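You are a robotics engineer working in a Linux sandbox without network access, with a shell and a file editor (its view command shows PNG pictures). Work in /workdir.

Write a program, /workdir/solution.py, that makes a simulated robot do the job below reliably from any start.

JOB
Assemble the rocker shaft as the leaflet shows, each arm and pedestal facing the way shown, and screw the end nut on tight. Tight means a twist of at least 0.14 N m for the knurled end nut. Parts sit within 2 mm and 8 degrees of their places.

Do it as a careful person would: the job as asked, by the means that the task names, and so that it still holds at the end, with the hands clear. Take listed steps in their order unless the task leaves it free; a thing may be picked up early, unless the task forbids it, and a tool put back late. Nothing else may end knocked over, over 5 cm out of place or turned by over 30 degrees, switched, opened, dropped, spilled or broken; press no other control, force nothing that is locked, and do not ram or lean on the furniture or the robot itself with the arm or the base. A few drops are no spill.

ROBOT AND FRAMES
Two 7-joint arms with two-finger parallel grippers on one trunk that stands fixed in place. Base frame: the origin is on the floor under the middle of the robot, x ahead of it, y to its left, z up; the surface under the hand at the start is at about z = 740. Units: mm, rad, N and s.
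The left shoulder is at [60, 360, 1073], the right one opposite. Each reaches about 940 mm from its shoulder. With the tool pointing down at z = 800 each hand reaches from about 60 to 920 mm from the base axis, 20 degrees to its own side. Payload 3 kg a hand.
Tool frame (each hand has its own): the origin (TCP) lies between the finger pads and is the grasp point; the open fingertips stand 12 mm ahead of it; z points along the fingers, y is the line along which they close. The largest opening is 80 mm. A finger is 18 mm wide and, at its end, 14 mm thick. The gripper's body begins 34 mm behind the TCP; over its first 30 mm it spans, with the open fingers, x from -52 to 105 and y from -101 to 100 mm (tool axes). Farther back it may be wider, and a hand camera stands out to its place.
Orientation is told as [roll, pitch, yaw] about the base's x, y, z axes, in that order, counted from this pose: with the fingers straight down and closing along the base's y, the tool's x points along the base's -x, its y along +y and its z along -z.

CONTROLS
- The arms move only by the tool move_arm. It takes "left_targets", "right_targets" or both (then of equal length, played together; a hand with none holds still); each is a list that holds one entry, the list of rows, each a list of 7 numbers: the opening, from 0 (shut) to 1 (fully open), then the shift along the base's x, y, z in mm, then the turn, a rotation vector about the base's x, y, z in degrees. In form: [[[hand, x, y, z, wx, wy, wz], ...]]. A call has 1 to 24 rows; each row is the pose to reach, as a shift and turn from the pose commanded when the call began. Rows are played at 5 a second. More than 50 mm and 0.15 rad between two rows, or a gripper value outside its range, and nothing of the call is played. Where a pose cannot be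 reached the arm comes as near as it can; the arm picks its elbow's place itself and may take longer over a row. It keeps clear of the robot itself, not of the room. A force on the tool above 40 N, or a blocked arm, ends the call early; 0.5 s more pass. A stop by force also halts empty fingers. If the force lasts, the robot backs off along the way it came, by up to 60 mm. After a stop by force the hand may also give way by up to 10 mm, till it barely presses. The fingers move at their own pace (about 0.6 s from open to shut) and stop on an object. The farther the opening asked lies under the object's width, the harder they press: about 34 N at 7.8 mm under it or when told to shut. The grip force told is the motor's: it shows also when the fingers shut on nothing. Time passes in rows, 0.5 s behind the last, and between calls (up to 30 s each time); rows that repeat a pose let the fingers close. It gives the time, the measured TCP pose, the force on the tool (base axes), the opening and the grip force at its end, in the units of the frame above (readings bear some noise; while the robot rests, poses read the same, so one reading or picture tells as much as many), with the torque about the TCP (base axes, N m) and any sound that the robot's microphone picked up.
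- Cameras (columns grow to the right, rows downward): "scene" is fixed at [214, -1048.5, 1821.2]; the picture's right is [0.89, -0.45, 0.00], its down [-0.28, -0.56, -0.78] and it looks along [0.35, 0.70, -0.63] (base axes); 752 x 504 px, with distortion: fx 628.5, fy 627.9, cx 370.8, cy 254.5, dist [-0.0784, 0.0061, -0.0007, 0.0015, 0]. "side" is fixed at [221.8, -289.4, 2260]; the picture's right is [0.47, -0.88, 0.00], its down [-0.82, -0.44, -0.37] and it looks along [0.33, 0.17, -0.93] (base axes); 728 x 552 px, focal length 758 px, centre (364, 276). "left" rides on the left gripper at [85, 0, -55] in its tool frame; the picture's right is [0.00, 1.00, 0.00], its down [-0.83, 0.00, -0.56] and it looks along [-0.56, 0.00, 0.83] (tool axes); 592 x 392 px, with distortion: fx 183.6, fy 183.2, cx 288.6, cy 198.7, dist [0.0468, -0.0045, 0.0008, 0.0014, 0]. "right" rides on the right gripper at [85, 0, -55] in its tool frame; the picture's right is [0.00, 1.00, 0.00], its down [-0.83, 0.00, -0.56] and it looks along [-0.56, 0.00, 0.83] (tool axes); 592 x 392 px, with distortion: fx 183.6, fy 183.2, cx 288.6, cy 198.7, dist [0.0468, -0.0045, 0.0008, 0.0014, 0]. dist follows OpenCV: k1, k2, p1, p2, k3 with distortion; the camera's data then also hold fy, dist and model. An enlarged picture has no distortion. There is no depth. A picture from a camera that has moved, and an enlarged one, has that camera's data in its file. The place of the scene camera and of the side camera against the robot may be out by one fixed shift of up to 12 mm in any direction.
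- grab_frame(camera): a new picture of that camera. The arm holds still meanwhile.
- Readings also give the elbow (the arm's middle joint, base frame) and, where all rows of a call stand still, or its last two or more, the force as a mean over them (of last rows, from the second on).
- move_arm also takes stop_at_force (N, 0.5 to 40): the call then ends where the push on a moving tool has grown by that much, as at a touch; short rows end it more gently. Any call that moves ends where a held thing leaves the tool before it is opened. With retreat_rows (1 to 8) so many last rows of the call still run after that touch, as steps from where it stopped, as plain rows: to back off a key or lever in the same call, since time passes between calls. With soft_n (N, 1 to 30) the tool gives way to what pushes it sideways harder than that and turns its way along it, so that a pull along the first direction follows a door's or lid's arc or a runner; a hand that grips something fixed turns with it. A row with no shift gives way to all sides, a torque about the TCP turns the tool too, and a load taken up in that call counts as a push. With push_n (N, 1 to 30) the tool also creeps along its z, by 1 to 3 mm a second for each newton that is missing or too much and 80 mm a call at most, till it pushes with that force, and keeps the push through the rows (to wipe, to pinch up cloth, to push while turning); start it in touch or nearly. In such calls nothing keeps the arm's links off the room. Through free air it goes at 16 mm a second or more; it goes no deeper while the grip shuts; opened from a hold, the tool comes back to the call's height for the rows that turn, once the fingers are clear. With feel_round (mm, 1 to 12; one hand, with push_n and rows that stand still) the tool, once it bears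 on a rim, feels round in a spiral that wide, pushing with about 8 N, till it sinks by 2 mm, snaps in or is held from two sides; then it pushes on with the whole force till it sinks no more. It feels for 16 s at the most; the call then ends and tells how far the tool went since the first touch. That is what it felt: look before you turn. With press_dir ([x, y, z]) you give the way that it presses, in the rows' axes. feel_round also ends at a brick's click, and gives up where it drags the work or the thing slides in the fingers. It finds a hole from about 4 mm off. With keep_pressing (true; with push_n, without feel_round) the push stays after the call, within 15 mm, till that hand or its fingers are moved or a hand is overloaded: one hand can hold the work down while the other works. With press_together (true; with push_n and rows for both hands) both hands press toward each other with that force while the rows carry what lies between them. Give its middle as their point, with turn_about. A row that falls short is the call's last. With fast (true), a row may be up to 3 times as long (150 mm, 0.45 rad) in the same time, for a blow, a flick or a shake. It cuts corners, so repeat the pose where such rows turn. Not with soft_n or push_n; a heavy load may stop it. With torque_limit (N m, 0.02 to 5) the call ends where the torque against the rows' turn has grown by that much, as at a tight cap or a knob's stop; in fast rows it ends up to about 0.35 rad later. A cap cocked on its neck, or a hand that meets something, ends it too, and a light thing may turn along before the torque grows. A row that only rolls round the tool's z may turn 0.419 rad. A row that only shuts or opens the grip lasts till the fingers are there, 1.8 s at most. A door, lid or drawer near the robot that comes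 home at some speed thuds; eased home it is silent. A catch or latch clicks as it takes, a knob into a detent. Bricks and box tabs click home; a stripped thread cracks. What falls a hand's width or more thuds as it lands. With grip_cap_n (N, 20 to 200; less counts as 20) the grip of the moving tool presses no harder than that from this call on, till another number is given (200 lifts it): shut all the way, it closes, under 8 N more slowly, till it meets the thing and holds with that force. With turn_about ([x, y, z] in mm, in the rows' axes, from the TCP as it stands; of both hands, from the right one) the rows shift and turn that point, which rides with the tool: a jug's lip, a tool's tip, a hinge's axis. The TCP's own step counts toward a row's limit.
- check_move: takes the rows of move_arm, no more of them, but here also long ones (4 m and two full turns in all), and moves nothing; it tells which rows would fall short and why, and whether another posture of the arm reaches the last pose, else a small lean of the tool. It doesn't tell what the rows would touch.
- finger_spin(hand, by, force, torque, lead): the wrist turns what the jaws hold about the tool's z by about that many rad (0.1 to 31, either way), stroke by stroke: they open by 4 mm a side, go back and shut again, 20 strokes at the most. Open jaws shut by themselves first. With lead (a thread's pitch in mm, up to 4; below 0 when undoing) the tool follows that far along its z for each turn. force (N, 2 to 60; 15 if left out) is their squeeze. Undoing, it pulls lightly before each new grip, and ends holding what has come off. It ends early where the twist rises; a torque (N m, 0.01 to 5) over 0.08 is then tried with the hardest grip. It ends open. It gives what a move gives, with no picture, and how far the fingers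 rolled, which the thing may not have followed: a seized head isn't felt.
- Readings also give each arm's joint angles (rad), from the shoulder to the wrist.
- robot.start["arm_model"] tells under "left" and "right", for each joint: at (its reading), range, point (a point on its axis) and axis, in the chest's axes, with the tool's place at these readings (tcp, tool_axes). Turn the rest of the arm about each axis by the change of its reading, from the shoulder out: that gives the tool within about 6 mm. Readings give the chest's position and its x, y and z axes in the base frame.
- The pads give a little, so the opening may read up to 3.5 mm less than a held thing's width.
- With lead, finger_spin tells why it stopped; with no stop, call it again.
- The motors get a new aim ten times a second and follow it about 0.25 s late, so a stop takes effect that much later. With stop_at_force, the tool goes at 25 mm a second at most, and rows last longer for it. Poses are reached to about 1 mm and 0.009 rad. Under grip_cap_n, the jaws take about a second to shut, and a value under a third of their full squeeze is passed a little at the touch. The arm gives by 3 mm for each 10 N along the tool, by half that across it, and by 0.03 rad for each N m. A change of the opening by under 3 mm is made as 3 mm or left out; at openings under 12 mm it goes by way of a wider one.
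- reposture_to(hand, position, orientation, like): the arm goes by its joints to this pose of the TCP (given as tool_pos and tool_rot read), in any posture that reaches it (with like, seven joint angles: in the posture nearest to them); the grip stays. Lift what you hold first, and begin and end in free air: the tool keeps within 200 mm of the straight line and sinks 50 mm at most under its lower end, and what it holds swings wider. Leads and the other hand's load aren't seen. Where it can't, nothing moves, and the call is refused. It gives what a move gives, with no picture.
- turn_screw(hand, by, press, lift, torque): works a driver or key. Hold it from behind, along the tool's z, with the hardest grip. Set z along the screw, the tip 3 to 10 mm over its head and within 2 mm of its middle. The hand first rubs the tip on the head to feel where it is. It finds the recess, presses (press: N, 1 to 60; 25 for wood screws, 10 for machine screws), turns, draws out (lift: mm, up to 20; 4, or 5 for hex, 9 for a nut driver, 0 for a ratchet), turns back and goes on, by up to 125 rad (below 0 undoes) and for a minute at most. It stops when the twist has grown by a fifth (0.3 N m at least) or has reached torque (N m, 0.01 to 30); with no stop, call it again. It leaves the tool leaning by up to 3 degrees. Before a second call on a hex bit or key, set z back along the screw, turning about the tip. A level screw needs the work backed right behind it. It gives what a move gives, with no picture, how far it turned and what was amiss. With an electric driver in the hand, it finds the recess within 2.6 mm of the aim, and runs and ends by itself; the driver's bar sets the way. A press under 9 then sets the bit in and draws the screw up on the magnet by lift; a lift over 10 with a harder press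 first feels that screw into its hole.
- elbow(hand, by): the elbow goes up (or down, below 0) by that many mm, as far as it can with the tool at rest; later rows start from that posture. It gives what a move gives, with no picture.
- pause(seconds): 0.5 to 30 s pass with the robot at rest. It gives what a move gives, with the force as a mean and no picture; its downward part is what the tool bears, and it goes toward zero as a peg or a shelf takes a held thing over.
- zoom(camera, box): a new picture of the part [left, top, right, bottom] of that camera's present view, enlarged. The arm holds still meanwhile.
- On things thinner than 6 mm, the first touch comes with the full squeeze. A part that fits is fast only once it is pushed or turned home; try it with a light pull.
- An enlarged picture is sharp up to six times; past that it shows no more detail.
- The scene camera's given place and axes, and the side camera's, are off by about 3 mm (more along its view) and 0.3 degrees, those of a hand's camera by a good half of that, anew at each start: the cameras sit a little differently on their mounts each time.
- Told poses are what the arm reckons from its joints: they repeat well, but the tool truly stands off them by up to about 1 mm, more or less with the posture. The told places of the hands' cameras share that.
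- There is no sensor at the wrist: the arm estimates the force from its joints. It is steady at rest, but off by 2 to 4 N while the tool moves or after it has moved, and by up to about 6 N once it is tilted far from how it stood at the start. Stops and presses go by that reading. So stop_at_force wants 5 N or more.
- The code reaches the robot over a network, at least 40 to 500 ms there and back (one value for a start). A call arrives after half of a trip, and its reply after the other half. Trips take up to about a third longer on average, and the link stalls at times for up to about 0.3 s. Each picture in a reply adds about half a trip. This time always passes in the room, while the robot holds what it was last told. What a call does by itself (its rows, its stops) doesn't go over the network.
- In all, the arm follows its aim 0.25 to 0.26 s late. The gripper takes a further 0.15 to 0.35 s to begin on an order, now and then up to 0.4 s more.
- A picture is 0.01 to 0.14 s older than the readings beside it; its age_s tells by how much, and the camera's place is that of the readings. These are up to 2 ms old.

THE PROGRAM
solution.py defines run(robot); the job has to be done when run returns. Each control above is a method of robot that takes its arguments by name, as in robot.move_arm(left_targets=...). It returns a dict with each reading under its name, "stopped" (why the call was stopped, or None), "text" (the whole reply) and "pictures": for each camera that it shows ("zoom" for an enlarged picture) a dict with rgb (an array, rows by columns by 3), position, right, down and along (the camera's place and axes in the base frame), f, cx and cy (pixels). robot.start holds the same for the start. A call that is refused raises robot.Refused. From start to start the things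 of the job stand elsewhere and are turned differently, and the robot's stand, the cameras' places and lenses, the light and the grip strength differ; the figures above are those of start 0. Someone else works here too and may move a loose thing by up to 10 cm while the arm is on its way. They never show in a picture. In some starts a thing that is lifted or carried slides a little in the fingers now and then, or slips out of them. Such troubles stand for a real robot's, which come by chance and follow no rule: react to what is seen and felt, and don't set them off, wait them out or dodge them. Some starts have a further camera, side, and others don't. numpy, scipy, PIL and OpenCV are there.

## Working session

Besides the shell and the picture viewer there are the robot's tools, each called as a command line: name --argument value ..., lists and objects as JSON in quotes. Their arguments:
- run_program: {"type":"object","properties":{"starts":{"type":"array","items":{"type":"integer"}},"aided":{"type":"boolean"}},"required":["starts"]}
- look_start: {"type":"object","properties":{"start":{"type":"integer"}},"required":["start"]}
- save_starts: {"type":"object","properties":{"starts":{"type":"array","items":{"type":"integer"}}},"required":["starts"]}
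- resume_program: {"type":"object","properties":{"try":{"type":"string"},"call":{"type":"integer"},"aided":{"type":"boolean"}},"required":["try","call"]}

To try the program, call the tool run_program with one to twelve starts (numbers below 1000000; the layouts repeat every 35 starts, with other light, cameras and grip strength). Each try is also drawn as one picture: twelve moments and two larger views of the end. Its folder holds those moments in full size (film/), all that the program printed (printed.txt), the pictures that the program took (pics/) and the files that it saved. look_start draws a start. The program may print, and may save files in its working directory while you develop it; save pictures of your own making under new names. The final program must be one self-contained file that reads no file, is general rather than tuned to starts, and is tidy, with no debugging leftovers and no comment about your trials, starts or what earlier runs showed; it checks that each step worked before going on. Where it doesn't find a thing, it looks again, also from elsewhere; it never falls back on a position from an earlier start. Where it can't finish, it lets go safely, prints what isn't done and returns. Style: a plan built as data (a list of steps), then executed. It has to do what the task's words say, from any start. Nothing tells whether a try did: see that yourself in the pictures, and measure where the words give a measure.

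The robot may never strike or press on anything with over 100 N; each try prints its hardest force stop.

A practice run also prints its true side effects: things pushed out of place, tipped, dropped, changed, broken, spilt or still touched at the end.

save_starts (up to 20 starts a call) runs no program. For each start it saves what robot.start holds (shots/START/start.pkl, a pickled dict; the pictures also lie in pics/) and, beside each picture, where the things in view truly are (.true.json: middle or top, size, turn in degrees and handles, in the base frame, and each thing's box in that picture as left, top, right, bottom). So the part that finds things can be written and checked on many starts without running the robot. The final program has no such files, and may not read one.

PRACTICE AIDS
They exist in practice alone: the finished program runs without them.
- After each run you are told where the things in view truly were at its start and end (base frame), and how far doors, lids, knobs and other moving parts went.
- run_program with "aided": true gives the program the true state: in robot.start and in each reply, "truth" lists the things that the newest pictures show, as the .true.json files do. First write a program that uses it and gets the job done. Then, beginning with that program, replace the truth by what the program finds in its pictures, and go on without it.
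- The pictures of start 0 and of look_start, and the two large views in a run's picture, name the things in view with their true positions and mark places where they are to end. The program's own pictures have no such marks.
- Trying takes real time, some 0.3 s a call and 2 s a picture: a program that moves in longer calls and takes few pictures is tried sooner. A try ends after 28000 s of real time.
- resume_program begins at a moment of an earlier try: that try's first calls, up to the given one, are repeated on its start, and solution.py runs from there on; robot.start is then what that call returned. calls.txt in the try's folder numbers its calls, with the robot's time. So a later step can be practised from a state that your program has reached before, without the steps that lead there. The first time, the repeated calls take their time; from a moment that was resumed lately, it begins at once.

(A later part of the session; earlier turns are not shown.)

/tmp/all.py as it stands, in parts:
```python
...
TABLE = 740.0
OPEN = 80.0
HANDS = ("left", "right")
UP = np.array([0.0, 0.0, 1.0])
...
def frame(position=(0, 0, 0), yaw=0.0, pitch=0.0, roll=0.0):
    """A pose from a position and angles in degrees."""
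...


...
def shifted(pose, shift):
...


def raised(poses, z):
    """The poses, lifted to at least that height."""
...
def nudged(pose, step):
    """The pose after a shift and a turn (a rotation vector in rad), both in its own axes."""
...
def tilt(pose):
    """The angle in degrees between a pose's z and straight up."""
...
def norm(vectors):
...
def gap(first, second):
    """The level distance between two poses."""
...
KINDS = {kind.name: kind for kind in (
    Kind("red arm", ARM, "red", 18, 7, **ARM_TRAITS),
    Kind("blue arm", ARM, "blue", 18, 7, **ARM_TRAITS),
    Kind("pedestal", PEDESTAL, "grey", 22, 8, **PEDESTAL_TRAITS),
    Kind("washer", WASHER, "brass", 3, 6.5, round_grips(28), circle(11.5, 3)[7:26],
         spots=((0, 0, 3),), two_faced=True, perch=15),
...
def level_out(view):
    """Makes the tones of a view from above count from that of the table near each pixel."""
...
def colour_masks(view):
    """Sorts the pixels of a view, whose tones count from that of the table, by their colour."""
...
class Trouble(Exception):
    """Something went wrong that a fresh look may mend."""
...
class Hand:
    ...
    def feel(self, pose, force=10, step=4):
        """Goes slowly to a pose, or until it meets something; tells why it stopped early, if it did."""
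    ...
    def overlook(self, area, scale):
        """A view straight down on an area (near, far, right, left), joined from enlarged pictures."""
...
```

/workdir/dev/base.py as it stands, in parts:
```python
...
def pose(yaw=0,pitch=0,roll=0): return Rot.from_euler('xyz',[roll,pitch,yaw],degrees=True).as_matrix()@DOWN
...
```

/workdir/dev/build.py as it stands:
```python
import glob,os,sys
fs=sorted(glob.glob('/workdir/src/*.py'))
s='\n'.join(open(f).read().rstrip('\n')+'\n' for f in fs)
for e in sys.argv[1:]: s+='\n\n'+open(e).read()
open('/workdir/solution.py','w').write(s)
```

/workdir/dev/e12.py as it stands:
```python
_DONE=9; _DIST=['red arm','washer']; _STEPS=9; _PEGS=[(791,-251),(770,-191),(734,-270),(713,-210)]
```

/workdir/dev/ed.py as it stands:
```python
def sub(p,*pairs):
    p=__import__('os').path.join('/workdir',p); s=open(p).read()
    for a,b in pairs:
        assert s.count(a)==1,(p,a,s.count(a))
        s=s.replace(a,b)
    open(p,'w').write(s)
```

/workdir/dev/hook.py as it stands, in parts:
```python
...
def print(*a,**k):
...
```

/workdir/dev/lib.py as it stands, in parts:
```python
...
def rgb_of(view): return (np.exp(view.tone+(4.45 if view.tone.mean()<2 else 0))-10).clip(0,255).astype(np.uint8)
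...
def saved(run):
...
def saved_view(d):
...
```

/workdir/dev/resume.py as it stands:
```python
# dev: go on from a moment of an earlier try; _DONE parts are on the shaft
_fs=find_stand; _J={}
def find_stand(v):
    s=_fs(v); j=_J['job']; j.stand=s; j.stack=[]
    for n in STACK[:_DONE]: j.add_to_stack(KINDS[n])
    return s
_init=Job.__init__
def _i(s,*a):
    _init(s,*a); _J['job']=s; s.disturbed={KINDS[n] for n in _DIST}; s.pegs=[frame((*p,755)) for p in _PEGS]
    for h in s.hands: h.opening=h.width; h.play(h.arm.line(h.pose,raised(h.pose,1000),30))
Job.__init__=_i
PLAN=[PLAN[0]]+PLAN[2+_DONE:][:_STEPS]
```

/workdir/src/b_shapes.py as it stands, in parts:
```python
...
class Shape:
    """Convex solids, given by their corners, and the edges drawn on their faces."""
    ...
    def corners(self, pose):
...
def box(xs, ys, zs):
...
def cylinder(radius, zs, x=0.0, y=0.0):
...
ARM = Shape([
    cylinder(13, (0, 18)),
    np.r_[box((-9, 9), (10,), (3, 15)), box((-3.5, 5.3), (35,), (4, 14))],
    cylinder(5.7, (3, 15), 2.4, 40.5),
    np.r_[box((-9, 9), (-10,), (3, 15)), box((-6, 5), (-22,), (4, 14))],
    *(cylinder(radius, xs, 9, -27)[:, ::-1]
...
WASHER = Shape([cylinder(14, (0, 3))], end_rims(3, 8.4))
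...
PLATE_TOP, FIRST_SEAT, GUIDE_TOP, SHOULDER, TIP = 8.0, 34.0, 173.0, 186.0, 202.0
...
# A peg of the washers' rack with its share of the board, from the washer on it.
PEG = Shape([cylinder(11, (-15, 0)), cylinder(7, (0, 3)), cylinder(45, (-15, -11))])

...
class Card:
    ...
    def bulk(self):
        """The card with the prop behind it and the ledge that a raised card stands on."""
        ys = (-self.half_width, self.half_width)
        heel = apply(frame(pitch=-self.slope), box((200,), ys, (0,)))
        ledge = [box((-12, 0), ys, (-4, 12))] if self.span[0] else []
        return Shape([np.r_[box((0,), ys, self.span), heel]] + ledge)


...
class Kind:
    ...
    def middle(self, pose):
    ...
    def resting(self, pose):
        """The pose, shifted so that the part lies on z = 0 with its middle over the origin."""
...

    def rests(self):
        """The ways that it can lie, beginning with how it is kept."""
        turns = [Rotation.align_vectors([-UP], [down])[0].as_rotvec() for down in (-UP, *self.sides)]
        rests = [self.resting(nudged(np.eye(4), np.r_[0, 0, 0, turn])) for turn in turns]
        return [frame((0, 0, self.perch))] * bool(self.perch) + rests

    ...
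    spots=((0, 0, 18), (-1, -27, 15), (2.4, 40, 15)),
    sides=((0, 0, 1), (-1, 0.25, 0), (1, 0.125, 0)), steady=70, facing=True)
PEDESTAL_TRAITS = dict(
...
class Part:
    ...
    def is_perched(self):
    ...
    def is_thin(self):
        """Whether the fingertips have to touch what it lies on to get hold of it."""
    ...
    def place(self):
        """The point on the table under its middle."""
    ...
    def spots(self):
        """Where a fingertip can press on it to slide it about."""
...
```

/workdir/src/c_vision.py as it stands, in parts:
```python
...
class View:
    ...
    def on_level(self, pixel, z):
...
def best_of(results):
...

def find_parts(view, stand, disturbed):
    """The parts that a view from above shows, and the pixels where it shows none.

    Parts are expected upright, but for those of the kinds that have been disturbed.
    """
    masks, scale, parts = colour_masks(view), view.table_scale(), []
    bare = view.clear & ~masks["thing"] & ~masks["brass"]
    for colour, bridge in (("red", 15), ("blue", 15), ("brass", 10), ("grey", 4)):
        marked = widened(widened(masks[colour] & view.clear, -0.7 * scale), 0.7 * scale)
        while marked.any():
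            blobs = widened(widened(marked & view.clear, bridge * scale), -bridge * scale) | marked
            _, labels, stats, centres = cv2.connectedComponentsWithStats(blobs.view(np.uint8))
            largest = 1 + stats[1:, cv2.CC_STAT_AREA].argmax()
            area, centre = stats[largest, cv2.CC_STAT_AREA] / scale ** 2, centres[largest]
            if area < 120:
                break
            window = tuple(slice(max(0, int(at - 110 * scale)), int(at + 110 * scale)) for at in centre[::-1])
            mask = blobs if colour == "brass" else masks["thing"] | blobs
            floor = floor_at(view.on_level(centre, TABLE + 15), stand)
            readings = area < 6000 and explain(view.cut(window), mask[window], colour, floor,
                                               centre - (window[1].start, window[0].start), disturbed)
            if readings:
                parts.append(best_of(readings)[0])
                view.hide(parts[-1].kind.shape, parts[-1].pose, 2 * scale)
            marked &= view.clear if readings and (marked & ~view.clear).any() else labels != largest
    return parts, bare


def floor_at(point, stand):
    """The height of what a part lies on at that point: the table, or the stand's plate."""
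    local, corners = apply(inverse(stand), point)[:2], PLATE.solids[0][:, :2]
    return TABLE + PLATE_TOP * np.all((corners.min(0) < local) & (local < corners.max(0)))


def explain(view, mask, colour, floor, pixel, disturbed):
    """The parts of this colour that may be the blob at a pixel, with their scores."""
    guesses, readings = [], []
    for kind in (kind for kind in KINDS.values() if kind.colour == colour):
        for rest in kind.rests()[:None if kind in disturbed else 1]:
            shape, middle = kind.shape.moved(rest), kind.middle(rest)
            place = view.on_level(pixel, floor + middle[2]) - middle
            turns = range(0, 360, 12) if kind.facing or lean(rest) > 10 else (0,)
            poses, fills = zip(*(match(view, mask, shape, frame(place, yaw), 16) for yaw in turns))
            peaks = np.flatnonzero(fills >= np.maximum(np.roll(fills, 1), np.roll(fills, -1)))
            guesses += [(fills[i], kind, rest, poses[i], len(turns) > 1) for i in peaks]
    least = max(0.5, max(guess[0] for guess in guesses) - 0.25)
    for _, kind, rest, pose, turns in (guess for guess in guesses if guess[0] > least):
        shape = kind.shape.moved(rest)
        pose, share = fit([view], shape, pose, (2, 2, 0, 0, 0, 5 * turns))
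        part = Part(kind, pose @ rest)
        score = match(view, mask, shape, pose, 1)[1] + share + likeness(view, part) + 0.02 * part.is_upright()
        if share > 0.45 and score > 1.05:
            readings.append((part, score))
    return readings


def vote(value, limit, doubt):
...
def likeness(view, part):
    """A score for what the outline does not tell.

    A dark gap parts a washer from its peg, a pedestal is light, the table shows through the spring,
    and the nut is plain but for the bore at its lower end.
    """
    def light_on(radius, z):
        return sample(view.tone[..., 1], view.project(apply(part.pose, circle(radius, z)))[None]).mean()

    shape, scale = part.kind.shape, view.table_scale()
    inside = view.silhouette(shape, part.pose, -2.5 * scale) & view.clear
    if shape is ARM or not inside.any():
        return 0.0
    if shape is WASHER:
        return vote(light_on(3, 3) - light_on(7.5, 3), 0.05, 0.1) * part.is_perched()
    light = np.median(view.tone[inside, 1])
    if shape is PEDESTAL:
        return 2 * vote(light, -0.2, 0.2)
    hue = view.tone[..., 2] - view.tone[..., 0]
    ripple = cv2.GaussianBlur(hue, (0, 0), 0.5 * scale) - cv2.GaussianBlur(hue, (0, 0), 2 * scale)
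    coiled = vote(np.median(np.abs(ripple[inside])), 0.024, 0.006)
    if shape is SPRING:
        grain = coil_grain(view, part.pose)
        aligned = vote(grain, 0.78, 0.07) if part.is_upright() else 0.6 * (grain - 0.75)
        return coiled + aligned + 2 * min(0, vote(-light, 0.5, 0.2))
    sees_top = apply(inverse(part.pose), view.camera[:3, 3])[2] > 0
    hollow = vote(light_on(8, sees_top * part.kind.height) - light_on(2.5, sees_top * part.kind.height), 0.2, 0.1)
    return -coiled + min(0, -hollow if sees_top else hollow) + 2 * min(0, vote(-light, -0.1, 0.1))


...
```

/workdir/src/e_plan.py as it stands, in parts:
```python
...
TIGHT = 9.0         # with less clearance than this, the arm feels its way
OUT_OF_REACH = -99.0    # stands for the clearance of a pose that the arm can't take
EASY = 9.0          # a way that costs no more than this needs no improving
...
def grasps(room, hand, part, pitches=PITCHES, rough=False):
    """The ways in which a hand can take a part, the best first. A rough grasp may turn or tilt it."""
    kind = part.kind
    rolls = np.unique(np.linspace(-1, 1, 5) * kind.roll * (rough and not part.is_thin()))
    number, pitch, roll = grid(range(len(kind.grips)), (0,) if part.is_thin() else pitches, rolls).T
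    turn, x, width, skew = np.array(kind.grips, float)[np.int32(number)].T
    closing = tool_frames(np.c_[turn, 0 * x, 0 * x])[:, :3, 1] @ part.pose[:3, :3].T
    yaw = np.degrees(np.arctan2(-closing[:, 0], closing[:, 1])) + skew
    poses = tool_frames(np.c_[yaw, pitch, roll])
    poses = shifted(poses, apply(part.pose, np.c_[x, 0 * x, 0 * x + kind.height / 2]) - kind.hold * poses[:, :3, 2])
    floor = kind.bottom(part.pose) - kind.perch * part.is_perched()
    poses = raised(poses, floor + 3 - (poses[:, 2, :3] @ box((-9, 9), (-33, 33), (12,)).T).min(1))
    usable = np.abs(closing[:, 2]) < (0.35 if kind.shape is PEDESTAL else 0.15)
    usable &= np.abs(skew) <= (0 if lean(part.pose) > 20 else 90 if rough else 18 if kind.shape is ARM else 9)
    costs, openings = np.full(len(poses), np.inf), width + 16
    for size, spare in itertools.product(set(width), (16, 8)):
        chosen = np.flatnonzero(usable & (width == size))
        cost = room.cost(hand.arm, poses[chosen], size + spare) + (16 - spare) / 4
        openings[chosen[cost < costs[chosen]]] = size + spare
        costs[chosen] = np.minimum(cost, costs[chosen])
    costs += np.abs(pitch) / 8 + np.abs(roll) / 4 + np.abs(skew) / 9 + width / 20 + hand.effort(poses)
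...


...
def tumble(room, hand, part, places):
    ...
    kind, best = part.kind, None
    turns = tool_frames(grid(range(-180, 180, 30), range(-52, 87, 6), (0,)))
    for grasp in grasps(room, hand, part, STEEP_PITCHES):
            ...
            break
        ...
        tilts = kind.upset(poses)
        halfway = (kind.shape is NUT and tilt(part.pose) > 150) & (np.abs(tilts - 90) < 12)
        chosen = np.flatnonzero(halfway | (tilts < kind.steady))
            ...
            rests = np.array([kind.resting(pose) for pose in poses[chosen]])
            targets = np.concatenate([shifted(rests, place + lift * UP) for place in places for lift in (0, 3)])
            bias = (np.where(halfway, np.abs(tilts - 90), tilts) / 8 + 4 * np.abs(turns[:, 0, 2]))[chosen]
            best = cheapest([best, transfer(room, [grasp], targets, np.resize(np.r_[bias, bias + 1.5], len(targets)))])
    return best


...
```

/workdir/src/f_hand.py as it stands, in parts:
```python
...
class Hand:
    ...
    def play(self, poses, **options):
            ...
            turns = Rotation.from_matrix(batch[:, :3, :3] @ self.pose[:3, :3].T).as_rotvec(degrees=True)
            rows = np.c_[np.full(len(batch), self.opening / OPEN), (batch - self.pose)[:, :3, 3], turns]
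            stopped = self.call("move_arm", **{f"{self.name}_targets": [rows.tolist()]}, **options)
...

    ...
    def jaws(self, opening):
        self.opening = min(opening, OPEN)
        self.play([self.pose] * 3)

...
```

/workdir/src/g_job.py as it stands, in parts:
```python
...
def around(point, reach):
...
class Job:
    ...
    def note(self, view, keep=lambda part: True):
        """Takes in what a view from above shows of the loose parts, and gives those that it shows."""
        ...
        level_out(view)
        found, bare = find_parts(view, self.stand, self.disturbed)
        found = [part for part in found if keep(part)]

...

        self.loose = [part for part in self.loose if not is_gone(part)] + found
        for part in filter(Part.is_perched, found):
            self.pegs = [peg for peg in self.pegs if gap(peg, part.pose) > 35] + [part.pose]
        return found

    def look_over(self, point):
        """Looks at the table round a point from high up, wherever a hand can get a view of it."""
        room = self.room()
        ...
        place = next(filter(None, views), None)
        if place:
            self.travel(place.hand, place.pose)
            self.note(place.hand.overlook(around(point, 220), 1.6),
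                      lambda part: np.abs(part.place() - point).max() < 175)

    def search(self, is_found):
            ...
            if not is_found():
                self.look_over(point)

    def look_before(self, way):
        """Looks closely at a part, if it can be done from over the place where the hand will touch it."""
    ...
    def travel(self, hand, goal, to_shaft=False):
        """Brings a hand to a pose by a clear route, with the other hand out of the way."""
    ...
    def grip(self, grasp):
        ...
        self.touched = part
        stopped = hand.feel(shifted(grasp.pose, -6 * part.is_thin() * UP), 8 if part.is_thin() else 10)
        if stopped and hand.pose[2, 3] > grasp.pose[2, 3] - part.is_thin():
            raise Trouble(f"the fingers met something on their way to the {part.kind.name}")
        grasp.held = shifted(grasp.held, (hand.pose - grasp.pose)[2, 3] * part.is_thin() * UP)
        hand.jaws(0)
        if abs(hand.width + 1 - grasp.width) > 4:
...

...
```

```bash
cd /workdir/dev; python3 - <<'EOF'
from ed import sub
sub('src/b_shapes.py',
 ('ledge = [box((-12, 0), ys, (-4, 12))]','ledge = [box((-5, 0), ys, (0, 12))]'),
 ('''PEG = Shape([cylinder(11, (-15, 0)), cylinder(7, (0, 3)), cylinder(45, (-15, -11))])''',
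  '''BOARD_TOP = 6.0
PEG = Shape([cylinder(11, (-15, 0)), cylinder(7, (0, 3)), cylinder(45, (-15, BOARD_TOP - 15))])'''),
 ('steady=70','steady=78'),
 ('''    def rests(self):
        """The ways that it can lie, beginning with how it is kept."""
''','''    def rests(self, floor=0.0):
        """The ways that it can lie on a floor so high above the table, beginning with how it is kept."""
'''),
 ('''[self.resting(nudged(np.eye(4), np.r_[0, 0, 0, turn])) for turn''','''[shifted(self.resting(nudged(np.eye(4), np.r_[0, 0, 0, turn])), floor * UP) for turn'''))
sub('src/c_vision.py',
 ('def find_parts(view, stand, disturbed):','def find_parts(view, stand, pegs, disturbed):'),
 ('TABLE + 15), stand)','TABLE + 15), stand, pegs)'),
 ('parts.append(best_of(readings)[0])','parts.append(best_of((part, score + 0.2 * is_on_peg(part, pegs)) for part, score in readings)[0])'),
 ('''def floor_at(point, stand):
    """The height of what a part lies on at that point: the table, or the stand's plate."""
''','''def is_on_peg(part, pegs):
    return part.is_perched() and any(gap(part.pose, peg) < 4 for peg in pegs)


def floor_at(point, stand, pegs):
    """How high above the table a part lies at that point: on the stand's plate, the rack's board or neither."""
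'''),
 ('''    return TABLE + PLATE_TOP * np.all((corners.min(0) < local) & (local < corners.max(0)))
''','''    if np.all((corners.min(0) < local) & (local < corners.max(0))):
        return PLATE_TOP
    return BOARD_TOP * bool(pegs and norm((np.mean(pegs, axis=0)[:3, 3] - point)[:2]) < 64)
'''),
 ('kind.rests()[:None','kind.rests(floor)[:None'),
 ('view.on_level(pixel, floor + middle[2])','view.on_level(pixel, TABLE + middle[2])'),
 ('''    A dark gap parts a washer from its peg, a pedestal is light, the table shows through the spring,
    and the nut is plain but for the bore at its lower end.
''','''    A pedestal is light, the table shows through the spring, and the nut is plain but for the bore
    at its lower end.
'''),
 ('''    if shape is ARM or not inside.any():
        return 0.0
    if shape is WASHER:
        return vote(light_on(3, 3) - light_on(7.5, 3), 0.05, 0.1) * part.is_perched()
''','''    if part.kind.colour != "grey" or not inside.any():
        return 0.0
'''))
sub('src/e_plan.py',
 ('range(-52, 87, 6)','range(-52, 87, 3)'),
 ('tilt(part.pose) > 150','tilt(part.pose) > 110'),
 ('''            targets = np.concatenate([shifted(rests, place + lift * UP) for place in places for lift in (0, 3)])
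''','''            spots = np.array([place + lift * UP for place in places for lift in (0, 3, 6)])
            targets = np.concatenate([shifted(rests, spot) for spot in spots])
'''),
 ('np.resize(np.r_[bias, bias + 1.5], len(targets))','np.ravel(bias + (spots[:, 2:] - TABLE) / 2)'),
 ('poses = raised(poses, floor + 3 - (poses','poses = raised(poses, floor + TIP_GAP - (poses'),
 ('''OUT_OF_REACH =''','''TIP_GAP = 3.0       # how far the fingertips stay above what a part lies on
OUT_OF_REACH ='''))
sub('src/g_job.py',
 ('find_parts(view, self.stand, self.disturbed)','find_parts(view, self.stand, self.pegs, self.disturbed)'),
 ('''        for part in filter(Part.is_perched, found):
            self.pegs = [peg for peg in self.pegs if gap(peg, part.pose) > 35] + [part.pose]
''','''        for part in found:
            if part.is_thin():
                self.pegs = [peg for peg in self.pegs if gap(peg, part.pose) > 20]
            elif part.is_perched() and part.kind not in self.disturbed:
                self.pegs = [peg for peg in self.pegs if gap(peg, part.pose) > 35] + [part.pose]
'''),
 ('''a point from high up, wherever a hand can get a view of it."""''',
  '''a point from wherever a hand can get a view, and gives the parts there."""'''),
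 ('''        if place:
            self.travel(place.hand, place.pose)
            self.note(place.hand.overlook(around(point, 220), 1.6),
                      lambda part: np.abs(part.place() - point).max() < 175)
''','''        if place is None:
            return []
        self.travel(place.hand, place.pose)
        return self.note(place.hand.overlook(around(point, 220), 1.6),
                         lambda part: np.abs(part.place() - point).max() < 175)
'''),
 ('''            self.look_over(point)

    def stand_view''','''            self.fresh = [part for part in self.look_over(point) if norm(part.place() - point) < 10]

    def stand_view'''),
 ('''        stopped = hand.feel(shifted(grasp.pose, -6 * part.is_thin() * UP), 8 if part.is_thin() else 10)
        if stopped and hand.pose[2, 3] > grasp.pose[2, 3] - part.is_thin():
            raise Trouble(f"the fingers met something on their way to the {part.kind.name}")
        grasp.held = shifted(grasp.held, (hand.pose - grasp.pose)[2, 3] * part.is_thin() * UP)
''','''        if part.is_thin():
            hand.feel(shifted(grasp.pose, -12 * UP), 8)
            grasp.held = shifted(grasp.held, -TIP_GAP * UP)
        else:
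            hand.feel(grasp.pose)
        if hand.pose[2, 3] > grasp.pose[2, 3] + 2.5 + 2 * part.is_thin():
            raise Trouble(f"the fingers met something on their way to the {part.kind.name}")
'''))
EOF
OMP_NUM_THREADS=1 python3 t41.py v007 v008 v027 | sed 's/np.float..//g'| cut -c1-200;  OMP_NUM_THREADS=1 python3 t22.py 15 | grep "red arm 180\|nut 124"; grep -h "stop: move_arm" ../runs/020*/log.txt ../runs/019*/log.txt | wc -l; grep -h -A1 "TAKE" ../runs/020*/log.txt ../runs/019*/log.txt | grep -c "stop:"
```

```text
v007 [ 642. -211. 1057.] [([774.0, -229.0, 747.0], [746.0, 749.0]), ([770.0, -191.0, 756.0], [755.0, 758.0]), ([734.0, -270.0, 756.0], [755.0, 758.0]), ([713.0, -210.0, 756.0], [755.0, 758.0]), ([752.
   [([768.9, -190.4, 755.0], (1.77), 0.0), ([772.9, -189.9, 746.0], (1.71), 0.0)]
   [([712.2, -209.5, 755.0], (1.92), 0.0), ([714.4, -209.5, 746.0], (1.82), 0.0)]
   [([732.6, -270.3, 755.0], (1.9), 0.0), ([735.3, -272.1, 746.0], (1.87), 0.0)]
   [([769.5, -227.5, 755.0], (1.74), 0.0), ([773.3, -228.5, 746.0], (1.84), 0.0)]
   []
[array([ 769., -190.,  755.]), array([ 712., -210.,  755.]), array([ 733., -270.,  755.]), array([ 773., -228.,  746.]), array([670., -69., 748.]), array([ 648., -262.,  740.])]
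v008 [ 646. -270.  880.] [([774.0, -229.0, 747.0], [746.0, 749.0]), ([770.0, -191.0, 756.0], [755.0, 758.0]), ([734.0, -270.0, 756.0], [755.0, 758.0]), ([713.0, -210.0, 756.0], [755.0, 758.0]), ([752.
   [([763.4, -231.8, 755.0], (1.54), 0.0)]
   [([732.3, -270.3, 755.0], (1.89), 0.0), ([739.1, -270.3, 746.0], (1.61), 0.0)]
   [([712.0, -209.8, 755.0], (1.89), 0.0), ([717.3, -205.0, 746.0], (1.68), 0.0)]
   [([768.6, -190.7, 755.0], (1.61), 0.0), ([778.1, -185.5, 746.0], (1.61), 0.0)]
[array([ 763., -232.,  755.]), array([ 732., -270.,  755.]), array([ 712., -210.,  755.]), array([ 769., -191.,  755.]), array([ 648., -262.,  740.])]
v027 [ 643. -159.  880.] [([774.0, -229.0, 747.0], [746.0, 749.0]), ([770.0, -191.0, 756.0], [755.0, 758.0]), ([670.0, -80.0, 775.0], [774.0, 777.0]), ([713.0, -210.0, 756.0], [755.0, 758.0]), ([752.0
   [([769.0, -189.9, 755.0], (1.72), 0.0), ([778.7, -192.2, 746.0], (1.53), 0.0)]
   [([712.3, -208.9, 755.0], (1.92), 0.0), ([717.5, -213.3, 746.0], (1.66), 0.0)]
   [([763.3, -223.1, 755.0], (1.53), 0.0), ([773.4, -228.0, 746.0], (1.74), 0.0)]
[array([ 769., -190.,  755.]), array([ 712., -209.,  755.]), array([ 773., -228.,  746.]), array([ 648., -262.,  740.])]
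end nut 124 0 l [0, 0, 0] z763 -> [-120, -28, 0] [482.   4. 761.] upset 96 c7 route 28 0.1s
end nut 124 60 l [-120, 0, 0] z763 -> [-90, 35, 0] [480.  -5. 760.] upset 89 c5 route 12 0.1s
end nut 124 120 l [-60, 0, 0] z763 -> [-90, 35, 0] [480.  -5. 760.] upset 89 c5 route 12 0.1s
end nut 124 180 l [0, 0, 0] z763 -> [-90, 35, 0] [480.  -5. 760.] upset 89 c5 route 22 0.1s
end nut 124 270 r [90, 0, 0] z763 -> [90, 35, 0] [480.   5. 760.] upset 89 c7 route 7 0.1s
red arm 180 0 r [90, -26, 0] z758 -> [-90, 77, 0] [480. -89. 787.] upset 77 c21 route 51 0.2s
red arm 180 60 r [141, -26, 0] z758 -> [-90, 77, 0] [480. -89. 787.] upset 77 c21 route 59 0.2s
red arm 180 120 l [-150, -26, 0] z758 -> [90, 77, 0] [480. -71. 787.] upset 77 c22 route 61 0.2s
red arm 180 180 l [-90, -26, 0] z758 -> [90, 77, 0] [480.   9. 787.] upset 77 c22 route 49 0.2s
red arm 180 270 l [0, -26, 0] z758 -> [90, 77, 0] [480. -71. 787.] upset 77 c22 route 34 0.2s
124
0
```

```bash
cd /workdir/dev; cat > t42.py <<'EOF'
from lib import *
import lib
D={d['name'][:4]:d for d in saved('/workdir/runs/020_start155')}
d=D['v008']; v=saved_view(d); level_out(v)
_f=fit; _m=match
def f(*a):
    r=_f(*a); print(' fit',a[2][:3,3].round(1),r[0][:3,3].round(1),round(r[1],2)); return r
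def m(*a):
    r=_m(*a); print(' match',a[3][:3,3].round(1),r[0][:3,3].round(1),round(r[1],2)); return r
lib.fit=f; lib.match=m
M=colour_masks(v); im=rgb_of(v); im2=im.copy(); im2[M['brass']]=(255,0,0); im2[~v.clear]=0
find_parts(v,d['stand'],[frame((*p,755)) for p in [(791,-251),(770,-191),(734,-270),(713,-210)]],{KINDS['washer']})
cv2.imwrite('/tmp/a.png',np.hstack([im,im2])[...,::-1])
EOF
OMP_NUM_THREADS=1 python3 t42.py | head -12
```

```text
 match [ 766.7 -211.9  740. ] [ 764.9 -227.8  740. ] 0.63
 match [ 775.5 -207.7  740. ] [ 772.8 -223.6  740. ] 0.49
 fit [ 764.9 -227.8  740. ] [ 763.4 -231.8  740. ] 0.72
 match [ 763.4 -231.8  740. ] [ 764.1 -231.1  740. ] 0.8
 match [ 732.8 -270.2  740. ] [ 732.4 -270.2  740. ] 0.97
 match [ 739.1 -270.2  740. ] [ 739.5 -270.2  740. ] 0.81
 fit [ 732.4 -270.2  740. ] [ 732.3 -270.3  740. ] 0.9
 match [ 732.3 -270.3  740. ] [ 732.7 -270.3  740. ] 0.97
 fit [ 739.5 -270.2  740. ] [ 739.1 -270.3  740. ] 0.78
 match [ 739.1 -270.3  740. ] [ 739.5 -270.3  740. ] 0.81
 match [ 712.3 -209.7  740. ] [ 711.9 -210.   740. ] 0.97
 match [ 717.1 -205.2  740. ] [ 717.5 -204.9  740. ] 0.82
```

View /tmp/a.png

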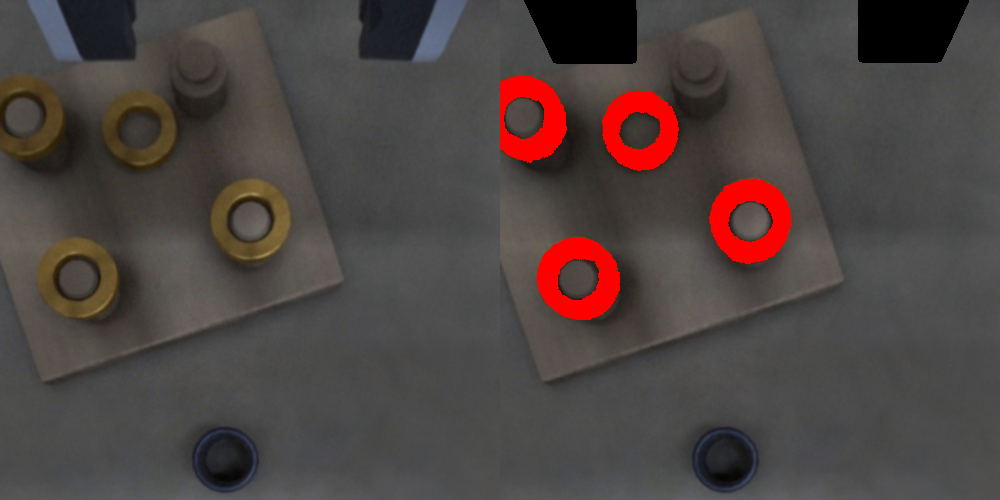

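```bash
cd /workdir/dev; python3 - <<'EOF'
from ed import sub
sub('src/c_vision.py',
 ('''    guesses, readings = [], []
''','''    guesses, readings, reach = [], [], 26 if colour == "brass" else 16
'''),
 ('frame(place, yaw), 16)','frame(place, yaw), reach)'))
EOF
OMP_NUM_THREADS=1 python3 t41.py v008 | sed 's/np.float..//g'| cut -c1-200 | tail -1; cd ..; python3 dev/build.py dev/hook.py dev/e12.py dev/resume.py
```

```text
[array([ 773., -228.,  746.]), array([ 732., -270.,  755.]), array([ 712., -210.,  755.]), array([ 769., -191.,  755.]), array([ 648., -262.,  740.])]
```

resume_program --try "020_start155" --call 374 --aided true

```text
start 155: the program crashed; ended at 502 s after 0 calls; force stops 0; side effects: none; picture: runs/021_start155/film.png
truly, at the start (base frame, mm): shaft washer middle [791.0, -251.0, 756.0], turned -80.0 degrees; red rocker arm middle [483.0, 213.0, 749.0], turned 46.0 degrees; shaft pedestal middle [700.0, 153.0, 751.0], turned 73.0 degrees; blue rocker arm middle [633.0, 282.0, 749.0], turned -124.0 degrees; shaft washer middle [770.0, -191.0, 756.0], turned -69.0 degrees; spacer spring middle [649.0, -262.0, 752.0], turned 104.0 degrees; shaft washer middle [734.0, -270.0, 756.0], turned -72.0 degrees; blue rocker arm middle [485.0, -57.0, 749.0], turned -57.0 degrees; shaft pedestal middle [569.0, -134.0, 751.0], turned -25.0 degrees; red rocker arm middle [615.0, 55.0, 749.0], turned -154.0 degrees; shaft washer middle [713.0, -210.0, 756.0], turned -78.0 degrees; knurled end nut middle [465.0, -171.0, 749.0], turned -137.0 degrees
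truly, at the end (base frame, mm): shaft washer middle [774.0, -229.0, 747.0], turned -92.0 degrees; red rocker arm middle [646.0, 40.0, 749.0], turned -86.0 degrees; shaft pedestal middle [678.0, -80.0, 894.0], turned -89.0 degrees; blue rocker arm middle [668.0, -74.0, 874.0], turned -89.0 degrees; shaft washer middle [670.0, -80.0, 863.0], turned -105.0 degrees; spacer spring middle [670.0, -81.0, 850.0], turned 78.0 degrees; shaft washer middle [670.0, -80.0, 775.0], turned -105.0 degrees; blue rocker arm middle [668.0, -74.0, 826.0], turned -91.0 degrees; shaft pedestal middle [678.0, -80.0, 806.0], turned 88.0 degrees; red rocker arm middle [669.0, -74.0, 786.0], turned -93.0 degrees; shaft washer middle [670.0, -80.0, 836.0], turned -47.0 degrees; knurled end nut middle [465.0, -171.0, 749.0], turned -137.0 degrees; washer rack middle [752.0, -231.0, 749.0], turned -72.0 degrees; leaflet middle [910.0, 234.0, 873.0], turned -88.0 degrees
real 0 s
Traceback (most recent call last):
  File "solution.py", line 1930, in run
    try: _run(_R(robot))
         ~~~~^^^^^^^^^^^
  File "solution.py", line 1828, in run
    job = Job(robot, STACK + ["end nut"])
  File "solution.py", line 1945, in _i
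    _init(s,*a); _J['job']=s; s.disturbed={KINDS[n] for n in _DIST}; s.pegs=[frame((*p,755)) for p in _PEGS]
    ~~~~~^^^^^^
  File "solution.py", line 1292, in __init__
    self.hands = [Hand(robot, name) for name in HANDS]
                  ~~~~^^^^^^^^^^^^^
  File "solution.py", line 1118, in __init__
    self.picture = robot.start["pictures"][name]
                   ~~~~~~~~~~~~~~~~~~~~~~~^^^^^^
KeyError: 'left'
```

```bash
cd /workdir; python3 - <<'EOF'
import sys; sys.path.insert(0,'dev')
from ed import sub
sub('dev/resume.py',('''    _init(s,*a); _J''','''    r=a[0]; r.start=dict(r.start,pictures={h:r.grab_frame(camera=h)['pictures'][h] for h in HANDS})
    _init(s,*a); _J'''))
EOF
python3 dev/build.py dev/hook.py dev/e12.py dev/resume.py; cat > dev/lg.sh <<'EOF'
#!/bin/bash
grep -v "reposture_to\|  width\|  sight\|heard: thud" /workdir/runs/$1/log.txt | sed 's/,-0\b/,0/g' | cut -c1-${2:-200}
EOF
chmod +x dev/lg.sh
```

```text
(no output)
```

resume_program --try "020_start155" --call 374 --aided true

```text
start 155: the program crashed; ended at 503 s after 4 calls; force stops 0; side effects: none; picture: runs/022_start155/film.png
truly, at the start (base frame, mm): shaft washer middle [791.0, -251.0, 756.0], turned -80.0 degrees; red rocker arm middle [483.0, 213.0, 749.0], turned 46.0 degrees; shaft pedestal middle [700.0, 153.0, 751.0], turned 73.0 degrees; blue rocker arm middle [633.0, 282.0, 749.0], turned -124.0 degrees; shaft washer middle [770.0, -191.0, 756.0], turned -69.0 degrees; spacer spring middle [649.0, -262.0, 752.0], turned 104.0 degrees; shaft washer middle [734.0, -270.0, 756.0], turned -72.0 degrees; blue rocker arm middle [485.0, -57.0, 749.0], turned -57.0 degrees; shaft pedestal middle [569.0, -134.0, 751.0], turned -25.0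 degrees; red rocker arm middle [615.0, 55.0, 749.0], turned -154.0 degrees; shaft washer middle [713.0, -210.0, 756.0], turned -78.0 degrees; knurled end nut middle [465.0, -171.0, 749.0], turned -137.0 degrees
truly, at the end (base frame, mm): shaft washer middle [774.0, -229.0, 747.0], turned -92.0 degrees; red rocker arm middle [646.0, 40.0, 749.0], turned -86.0 degrees; shaft pedestal middle [678.0, -80.0, 894.0], turned -89.0 degrees; blue rocker arm middle [668.0, -74.0, 874.0], turned -89.0 degrees; shaft washer middle [670.0, -80.0, 863.0], turned -105.0 degrees; spacer spring middle [670.0, -81.0, 850.0], turned 78.0 degrees; shaft washer middle [670.0, -80.0, 775.0], turned -105.0 degrees; blue rocker arm middle [668.0, -74.0, 826.0], turned -91.0 degrees; shaft pedestal middle [678.0, -80.0, 806.0], turned 88.0 degrees; red rocker arm middle [669.0, -74.0, 786.0], turned -93.0 degrees; shaft washer middle [670.0, -80.0, 836.0], turned -47.0 degrees; knurled end nut middle [465.0, -171.0, 749.0], turned -137.0 degrees; washer rack middle [752.0, -231.0, 749.0], turned -72.0 degrees; leaflet middle [910.0, 234.0, 873.0], turned -88.0 degrees
real 2 s
Traceback (most recent call last):
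  File "solution.py", line 1155, in call
    reply = getattr(self.robot, control)(**arguments)
  File "solution.py", line 1861, in f
    r=getattr(s.r,n)(**k); _S['t']=r.get('t',_S['t']); _S['last']=r
Refused: 1.00125 is not a number from 0 to 1

The above exception was the direct cause of the following exception:

Traceback (most recent call last):
  File "solution.py", line 1930, in run
    try: _run(_R(robot))
         ~~~~^^^^^^^^^^^
  File "solution.py", line 1828, in run
    job = Job(robot, STACK + ["end nut"])
  File "solution.py", line 1947, in _i
    for h in s.hands: h.opening=h.width; h.play(h.arm.line(h.pose,raised(h.pose,1000),30))
                                         ~~~~~~^^^^^^^^^^^^^^^^^^^^^^^^^^^^^^^^^^^^^^^^^^^
  File "solution.py", line 1171, in play
    stopped = self.call("move_arm", **{f"{self.name}_targets": [rows.tolist()]}, **options)
  File "solution.py", line 1157, in call
    raise Trouble(f"{control} was refused: {refusal}") from refusal
<run_path>.Trouble: move_arm was refused: 1.00125 is not a number from 0 to 1
```

```bash
cd /workdir; python3 - <<'EOF'
import sys; sys.path.insert(0,'dev')
from ed import sub
sub('src/f_hand.py',('np.full(len(batch), self.opening / OPEN)','np.full(len(batch), min(self.opening / OPEN, 1))'),
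 ('self.opening = min(opening, OPEN)','self.opening = opening'))
EOF
python3 dev/build.py dev/hook.py dev/e12.py dev/resume.py
```

```text
(no output)
```

resume_program --try "020_start155" --call 374 --aided true

```text
start 155: the program ran to its end; ended at 1096 s after 220 calls; force stops 0; side effects: none; picture: runs/023_start155/film.png
truly, at the start (base frame, mm): shaft washer middle [791.0, -251.0, 756.0], turned -80.0 degrees; red rocker arm middle [483.0, 213.0, 749.0], turned 46.0 degrees; shaft pedestal middle [700.0, 153.0, 751.0], turned 73.0 degrees; blue rocker arm middle [633.0, 282.0, 749.0], turned -124.0 degrees; shaft washer middle [770.0, -191.0, 756.0], turned -69.0 degrees; spacer spring middle [649.0, -262.0, 752.0], turned 104.0 degrees; shaft washer middle [734.0, -270.0, 756.0], turned -72.0 degrees; blue rocker arm middle [485.0, -57.0, 749.0], turned -57.0 degrees; shaft pedestal middle [569.0, -134.0, 751.0], turned -25.0 degrees; red rocker arm middle [615.0, 55.0, 749.0], turned -154.0 degrees; shaft washer middle [713.0, -210.0, 756.0], turned -78.0 degrees; knurled end nut middle [465.0, -171.0, 749.0], turned -137.0 degrees
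truly, at the end (base frame, mm): shaft washer middle [670.0, -80.0, 924.0], turned -61.0 degrees; red rocker arm middle [668.0, -74.0, 914.0], turned -92.0 degrees; shaft pedestal middle [678.0, -80.0, 894.0], turned -89.0 degrees; blue rocker arm middle [668.0, -74.0, 874.0], turned -89.0 degrees; shaft washer middle [670.0, -80.0, 863.0], turned -105.0 degrees; spacer spring middle [670.0, -81.0, 850.0], turned 78.0 degrees; shaft washer middle [670.0, -80.0, 775.0], turned -105.0 degrees; blue rocker arm middle [668.0, -74.0, 826.0], turned -91.0 degrees; shaft pedestal middle [678.0, -80.0, 806.0], turned 88.0 degrees; red rocker arm middle [669.0, -74.0, 786.0], turned -93.0 degrees; shaft washer middle [670.0, -80.0, 836.0], turned -47.0 degrees; knurled end nut middle [670.0, -80.0, 936.0], turned -131.0 degrees
screw_on end nut - the end nut has not come tight on its seat
Done: the rocker shaft is assembled and its nut is tight.
real 505 s
```

```bash
cd /workdir; dev/lg.sh 023_start155 230
```

```text
 509 c32   saw v001_top red arm(643.8,33.4,758.0|4,0,0)UPSET180err(-4.8,0.4,18|180) end nut(463.6,-171.8,740.0|0,0,0)err(-1.4,0.8,0|0)
 509 c32   saw v002_top red arm(642.8,31.8,758.0|4,0,0)UPSET180 washer(772.4,-229.4,746.0|0,0,0) end nut(463.6,-171.3,740.0|-0,0,0)
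 554 c54   saw v005_top red arm(644.8,34.8,758.0|3,0,0)UPSET179err(-3.9,1.0,18|179)
 554 c54 TAKE red arm left (644.8,34.8,756.0|-87,0,0) open 42.0 cost 5.6 to (480.0,-60.0,756.0|-87,0,0)
 570 c62   let go (480.1,-59.8,755.2|-87,0,0) (480.1,-59.8,757.2|3,0,0) F [-1.2, 0.4, 1.0]
 575 c65 look_over [480. -60. 740.]
 582 c74   saw v006_top red arm(479.3,-60.8,758.0|3,0,0)UPSET180err(-4.4,0.3,18|179) end nut(464.3,-170.6,740.0|0,0,0)err(-0.7,0.4,0|0)
 599 c84   saw v007_top red arm(480.0,-62.1,758.0|4,0,0)UPSET180err(-3.7,0.9,18|180)
 599 c84 TAKE red arm right (480.6,-65.0,757.7|103,-26,0) open 42.0 cost 20.6 to (480.0,-50.8,787.3|90,77,0)
 618 c93    stop: move_arm stopped in row 8 (right hand): the force on the tool changed by as much as was asked; the  ('r', [479.7, -50.8, 788.3], [0.4, -0.7, -0.1])
 618 c93   let go (479.7,-50.8,788.3|91,77,1) (479.7,-51.2,785.3|-178,9,-77) F [0.4, -0.7, -0.1]
 623 c96 look_over [480. -60. 740.]
 641 c109   saw v008_top red arm(459.6,-45.7,740.0|180,0,0)err(-0.2,1.0,0|-0) end nut(463.8,-169.1,740.0|0,0,0)err(-1.2,1.9,0|0)
 658 c119   saw v009_top red arm(460.2,-47.0,740.0|-180,0,0)err(0.4,0.3,0|0)
 658 c119 TAKE red arm right (460.2,-44.6,757.4|90,20,0) open 42.0 cost 9.1 to (669.4,-82.2,932.4|-90,20,0)
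 683 c132   load v011_load [-0.1 -0.1  0.6] [ 0.2 -2.3 -0.3] share 0.83
 687 c134   let go (669.9,-81.9,932.2|-90,22,0) (669.7,-79.4,914.2|0,0,0) F [0.9, -0.5, -1.7]
 697 c140   seat v012_stand red arm dz -0.3 turn -2 tilt 0
 703 c147   saw v013_top washer(773.8,-228.1,746.0|-0,0,0)err(-0.2,0.9,0|0)
 703 c147 TAKE washer right (773.8,-228.1,761.0|-36,0,0) open 44.0 cost 6.8 to (669.8,-79.1,943.0|-6,0,0)
 709 c150    stop: move_arm stopped in row 11 (right hand): the force on the tool changed by as much as was asked; the ('r', [774.8, -227.7, 757.8], [0.1, -0.6, -0.2])
 721 c158   load v015_load [-0.5  0.  -0.8] [ 0.   0.3 -0. ] share 0.95
 724 c160   let go (669.5,-79.3,939.0|-6,0,0) (670.0,-79.4,927.8|31,0,0) F [-0.4, -1.8, 0.4]
 730 c166   seat v016_stand washer dz 0.3 turn 0 tilt 0
 733 c169   arms v017_stand [-2.8, -0.1, 1.3, -0.7] true [-3.0, -1.0, 1.0, -2.0]
 748 c179   saw v018_top end nut(463.7,-170.1,740.0|-0,0,0)err(-1.3,0.9,0|0)
 748 c179 TAKE end nut left (463.7,-170.1,758.0|-0,0,0) open 42.0 cost 5.1 to (669.4,-79.4,960.0|0,0,0)
 766 c191   load v020_load [-0.6  0.1 -0.4] [-0.  -0.6  0. ] share 0.92
 769 c193   nut from (669.7,-79.4,934.4|1,0,0)
 834 c194    finger_spin ['fingers rolled: 19.897', 'strokes: 7']
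 897 c195    finger_spin ['fingers rolled: 15.708', 'strokes: 6']
 936 c196    stop: finger_spin the twist at the wrist rose to the torque asked for ('l', [670.3, -79.0, 948.3], [-0.6, -0.6, 0.8])
 936 c196    finger_spin ['fingers rolled: 3.665', 'strokes: 4', 'stopped: the twist at the wrist rose to the torque asked for']
 998 c197    finger_spin ['fingers rolled: -12.008', 'strokes: 6']
 998 c197   nut at (670.5,-78.8,933.2|46,0,1) False 39.0
 998 c197 PRINT screw_on end nut - the end nut has not come tight on its seat
 998 c197 RECOVER ['(670.2,-79.4,950.8|46,0,1)', '(399.5,-519.7,1099.8|0,0,0)']
1005 c202   seat v021_stand end nut dz 2.0 turn -0 tilt 0
1005 c202 TAKE end nut left (671.2,-79.2,946.0|24,0,0) open 42.0 cost 3.6 to (669.6,-79.2,960.0|24,0,0)
1013 c206   nut from (671.0,-78.9,927.9|0,0,0)
1077 c207    stop: finger_spin the twist at the wrist rose to the torque asked for ('l', [670.2, -79.1, 944.4], [0.0, 0.4, 0.5])
1077 c207    finger_spin ['fingers rolled: 15.045', 'strokes: 7', 'stopped: the twist at the wrist rose to the torque asked for']
1077 c207   nut at (670.1,-79.0,926.4|-142,0,0) True 39.0
1085 c212   seat v022_stand end nut dz 0.2 turn -0 tilt 0
1087 c215   arms v023_stand [-2.4, -0.5, 1.2, -0.8] true [-3.0, -1.0, 1.0, -2.0]
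1096 c220 PRINT Done: the rocker shaft is assembled and its nut is tight.
```

```bash
cd /workdir; for r in runs/019* runs/020*; do echo -n "${r: -3} "; grep -h "nut from\|finger_spin \[\|nut at\|seat.*end nut" $r/log.txt | sed -E "s/.*nut from \([^,]*,[^,]*,([^|]*)\|.*/from \1/; s/.*rolled: ([-0-9.]*)'.*(stopped|strokes).*/r\1/; s/.*nut at \([^,]*,[^,]*,([^|]*)\|[^)]*\) (.*)/at \1 \2/; s/.*end nut (dz [^ ]*).*/\1/" | tr '\n' ' '; echo; done
```

```text
140 from 934.0 r17.279 r15.533 r4.555 at 925.7 True 38.9 dz 0.8 
141 from 935.3 r17.104 r15.708 r5.707 at 929.3 True 38.9 dz 0.6 
142 from 934.3 r19.722 r15.708 r2.548 at 927.2 True 39.0 dz 0.6 
143 from 934.5 r17.104 r15.708 r4.555 at 927.6 True 39.1 dz 1.2 
144 from 933.6 r17.279 r15.708 r4.922 at 926.9 True 40.1 dz 0.1 
145 
146 from 937.2 r5.76 at 945.4 False 0.0 dz 8.4 from 934.1 r16.581 r15.708 r11.554 at 923.1 True 39.2 dz 2.5 
147 from 933.9 r19.722 r15.882 r3.211 at 929.2 True 39.2 dz 0.5 
148 
149 
150 from 934.7 r16.93 r15.708 r4.555 at 928.4 True 39.6 dz 0.6 
151 from 935.0 r16.93 r15.708 r6.353 at 926.6 True 39.1 dz 0.3 
152 from 934.7 r19.897 r15.708 r3.857 at 930.0 True 38.8 dz 0.1 
153 from 935.2 r17.279 r15.708 r4.782 at 925.3 True 39.5 dz 2.4 
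154 from 934.1 r17.104 r15.708 r5.009 at 926.7 True 39.7 dz -0.2 
155 
156 from 935.2 r16.93 r15.708 r5.253 at 927.2 True 40.0 dz 1.2 
157 from 935.0 r19.897 r15.708 r3.857 at 929.5 True 39.2 dz 3.0 
158 from 935.1 r16.93 r15.708 r4.555 at 927.3 True 39.2 dz 1.3 
159 from 934.2 r16.93 r15.708 r4.817 at 926.4 True 39.8 dz 0.3 
```

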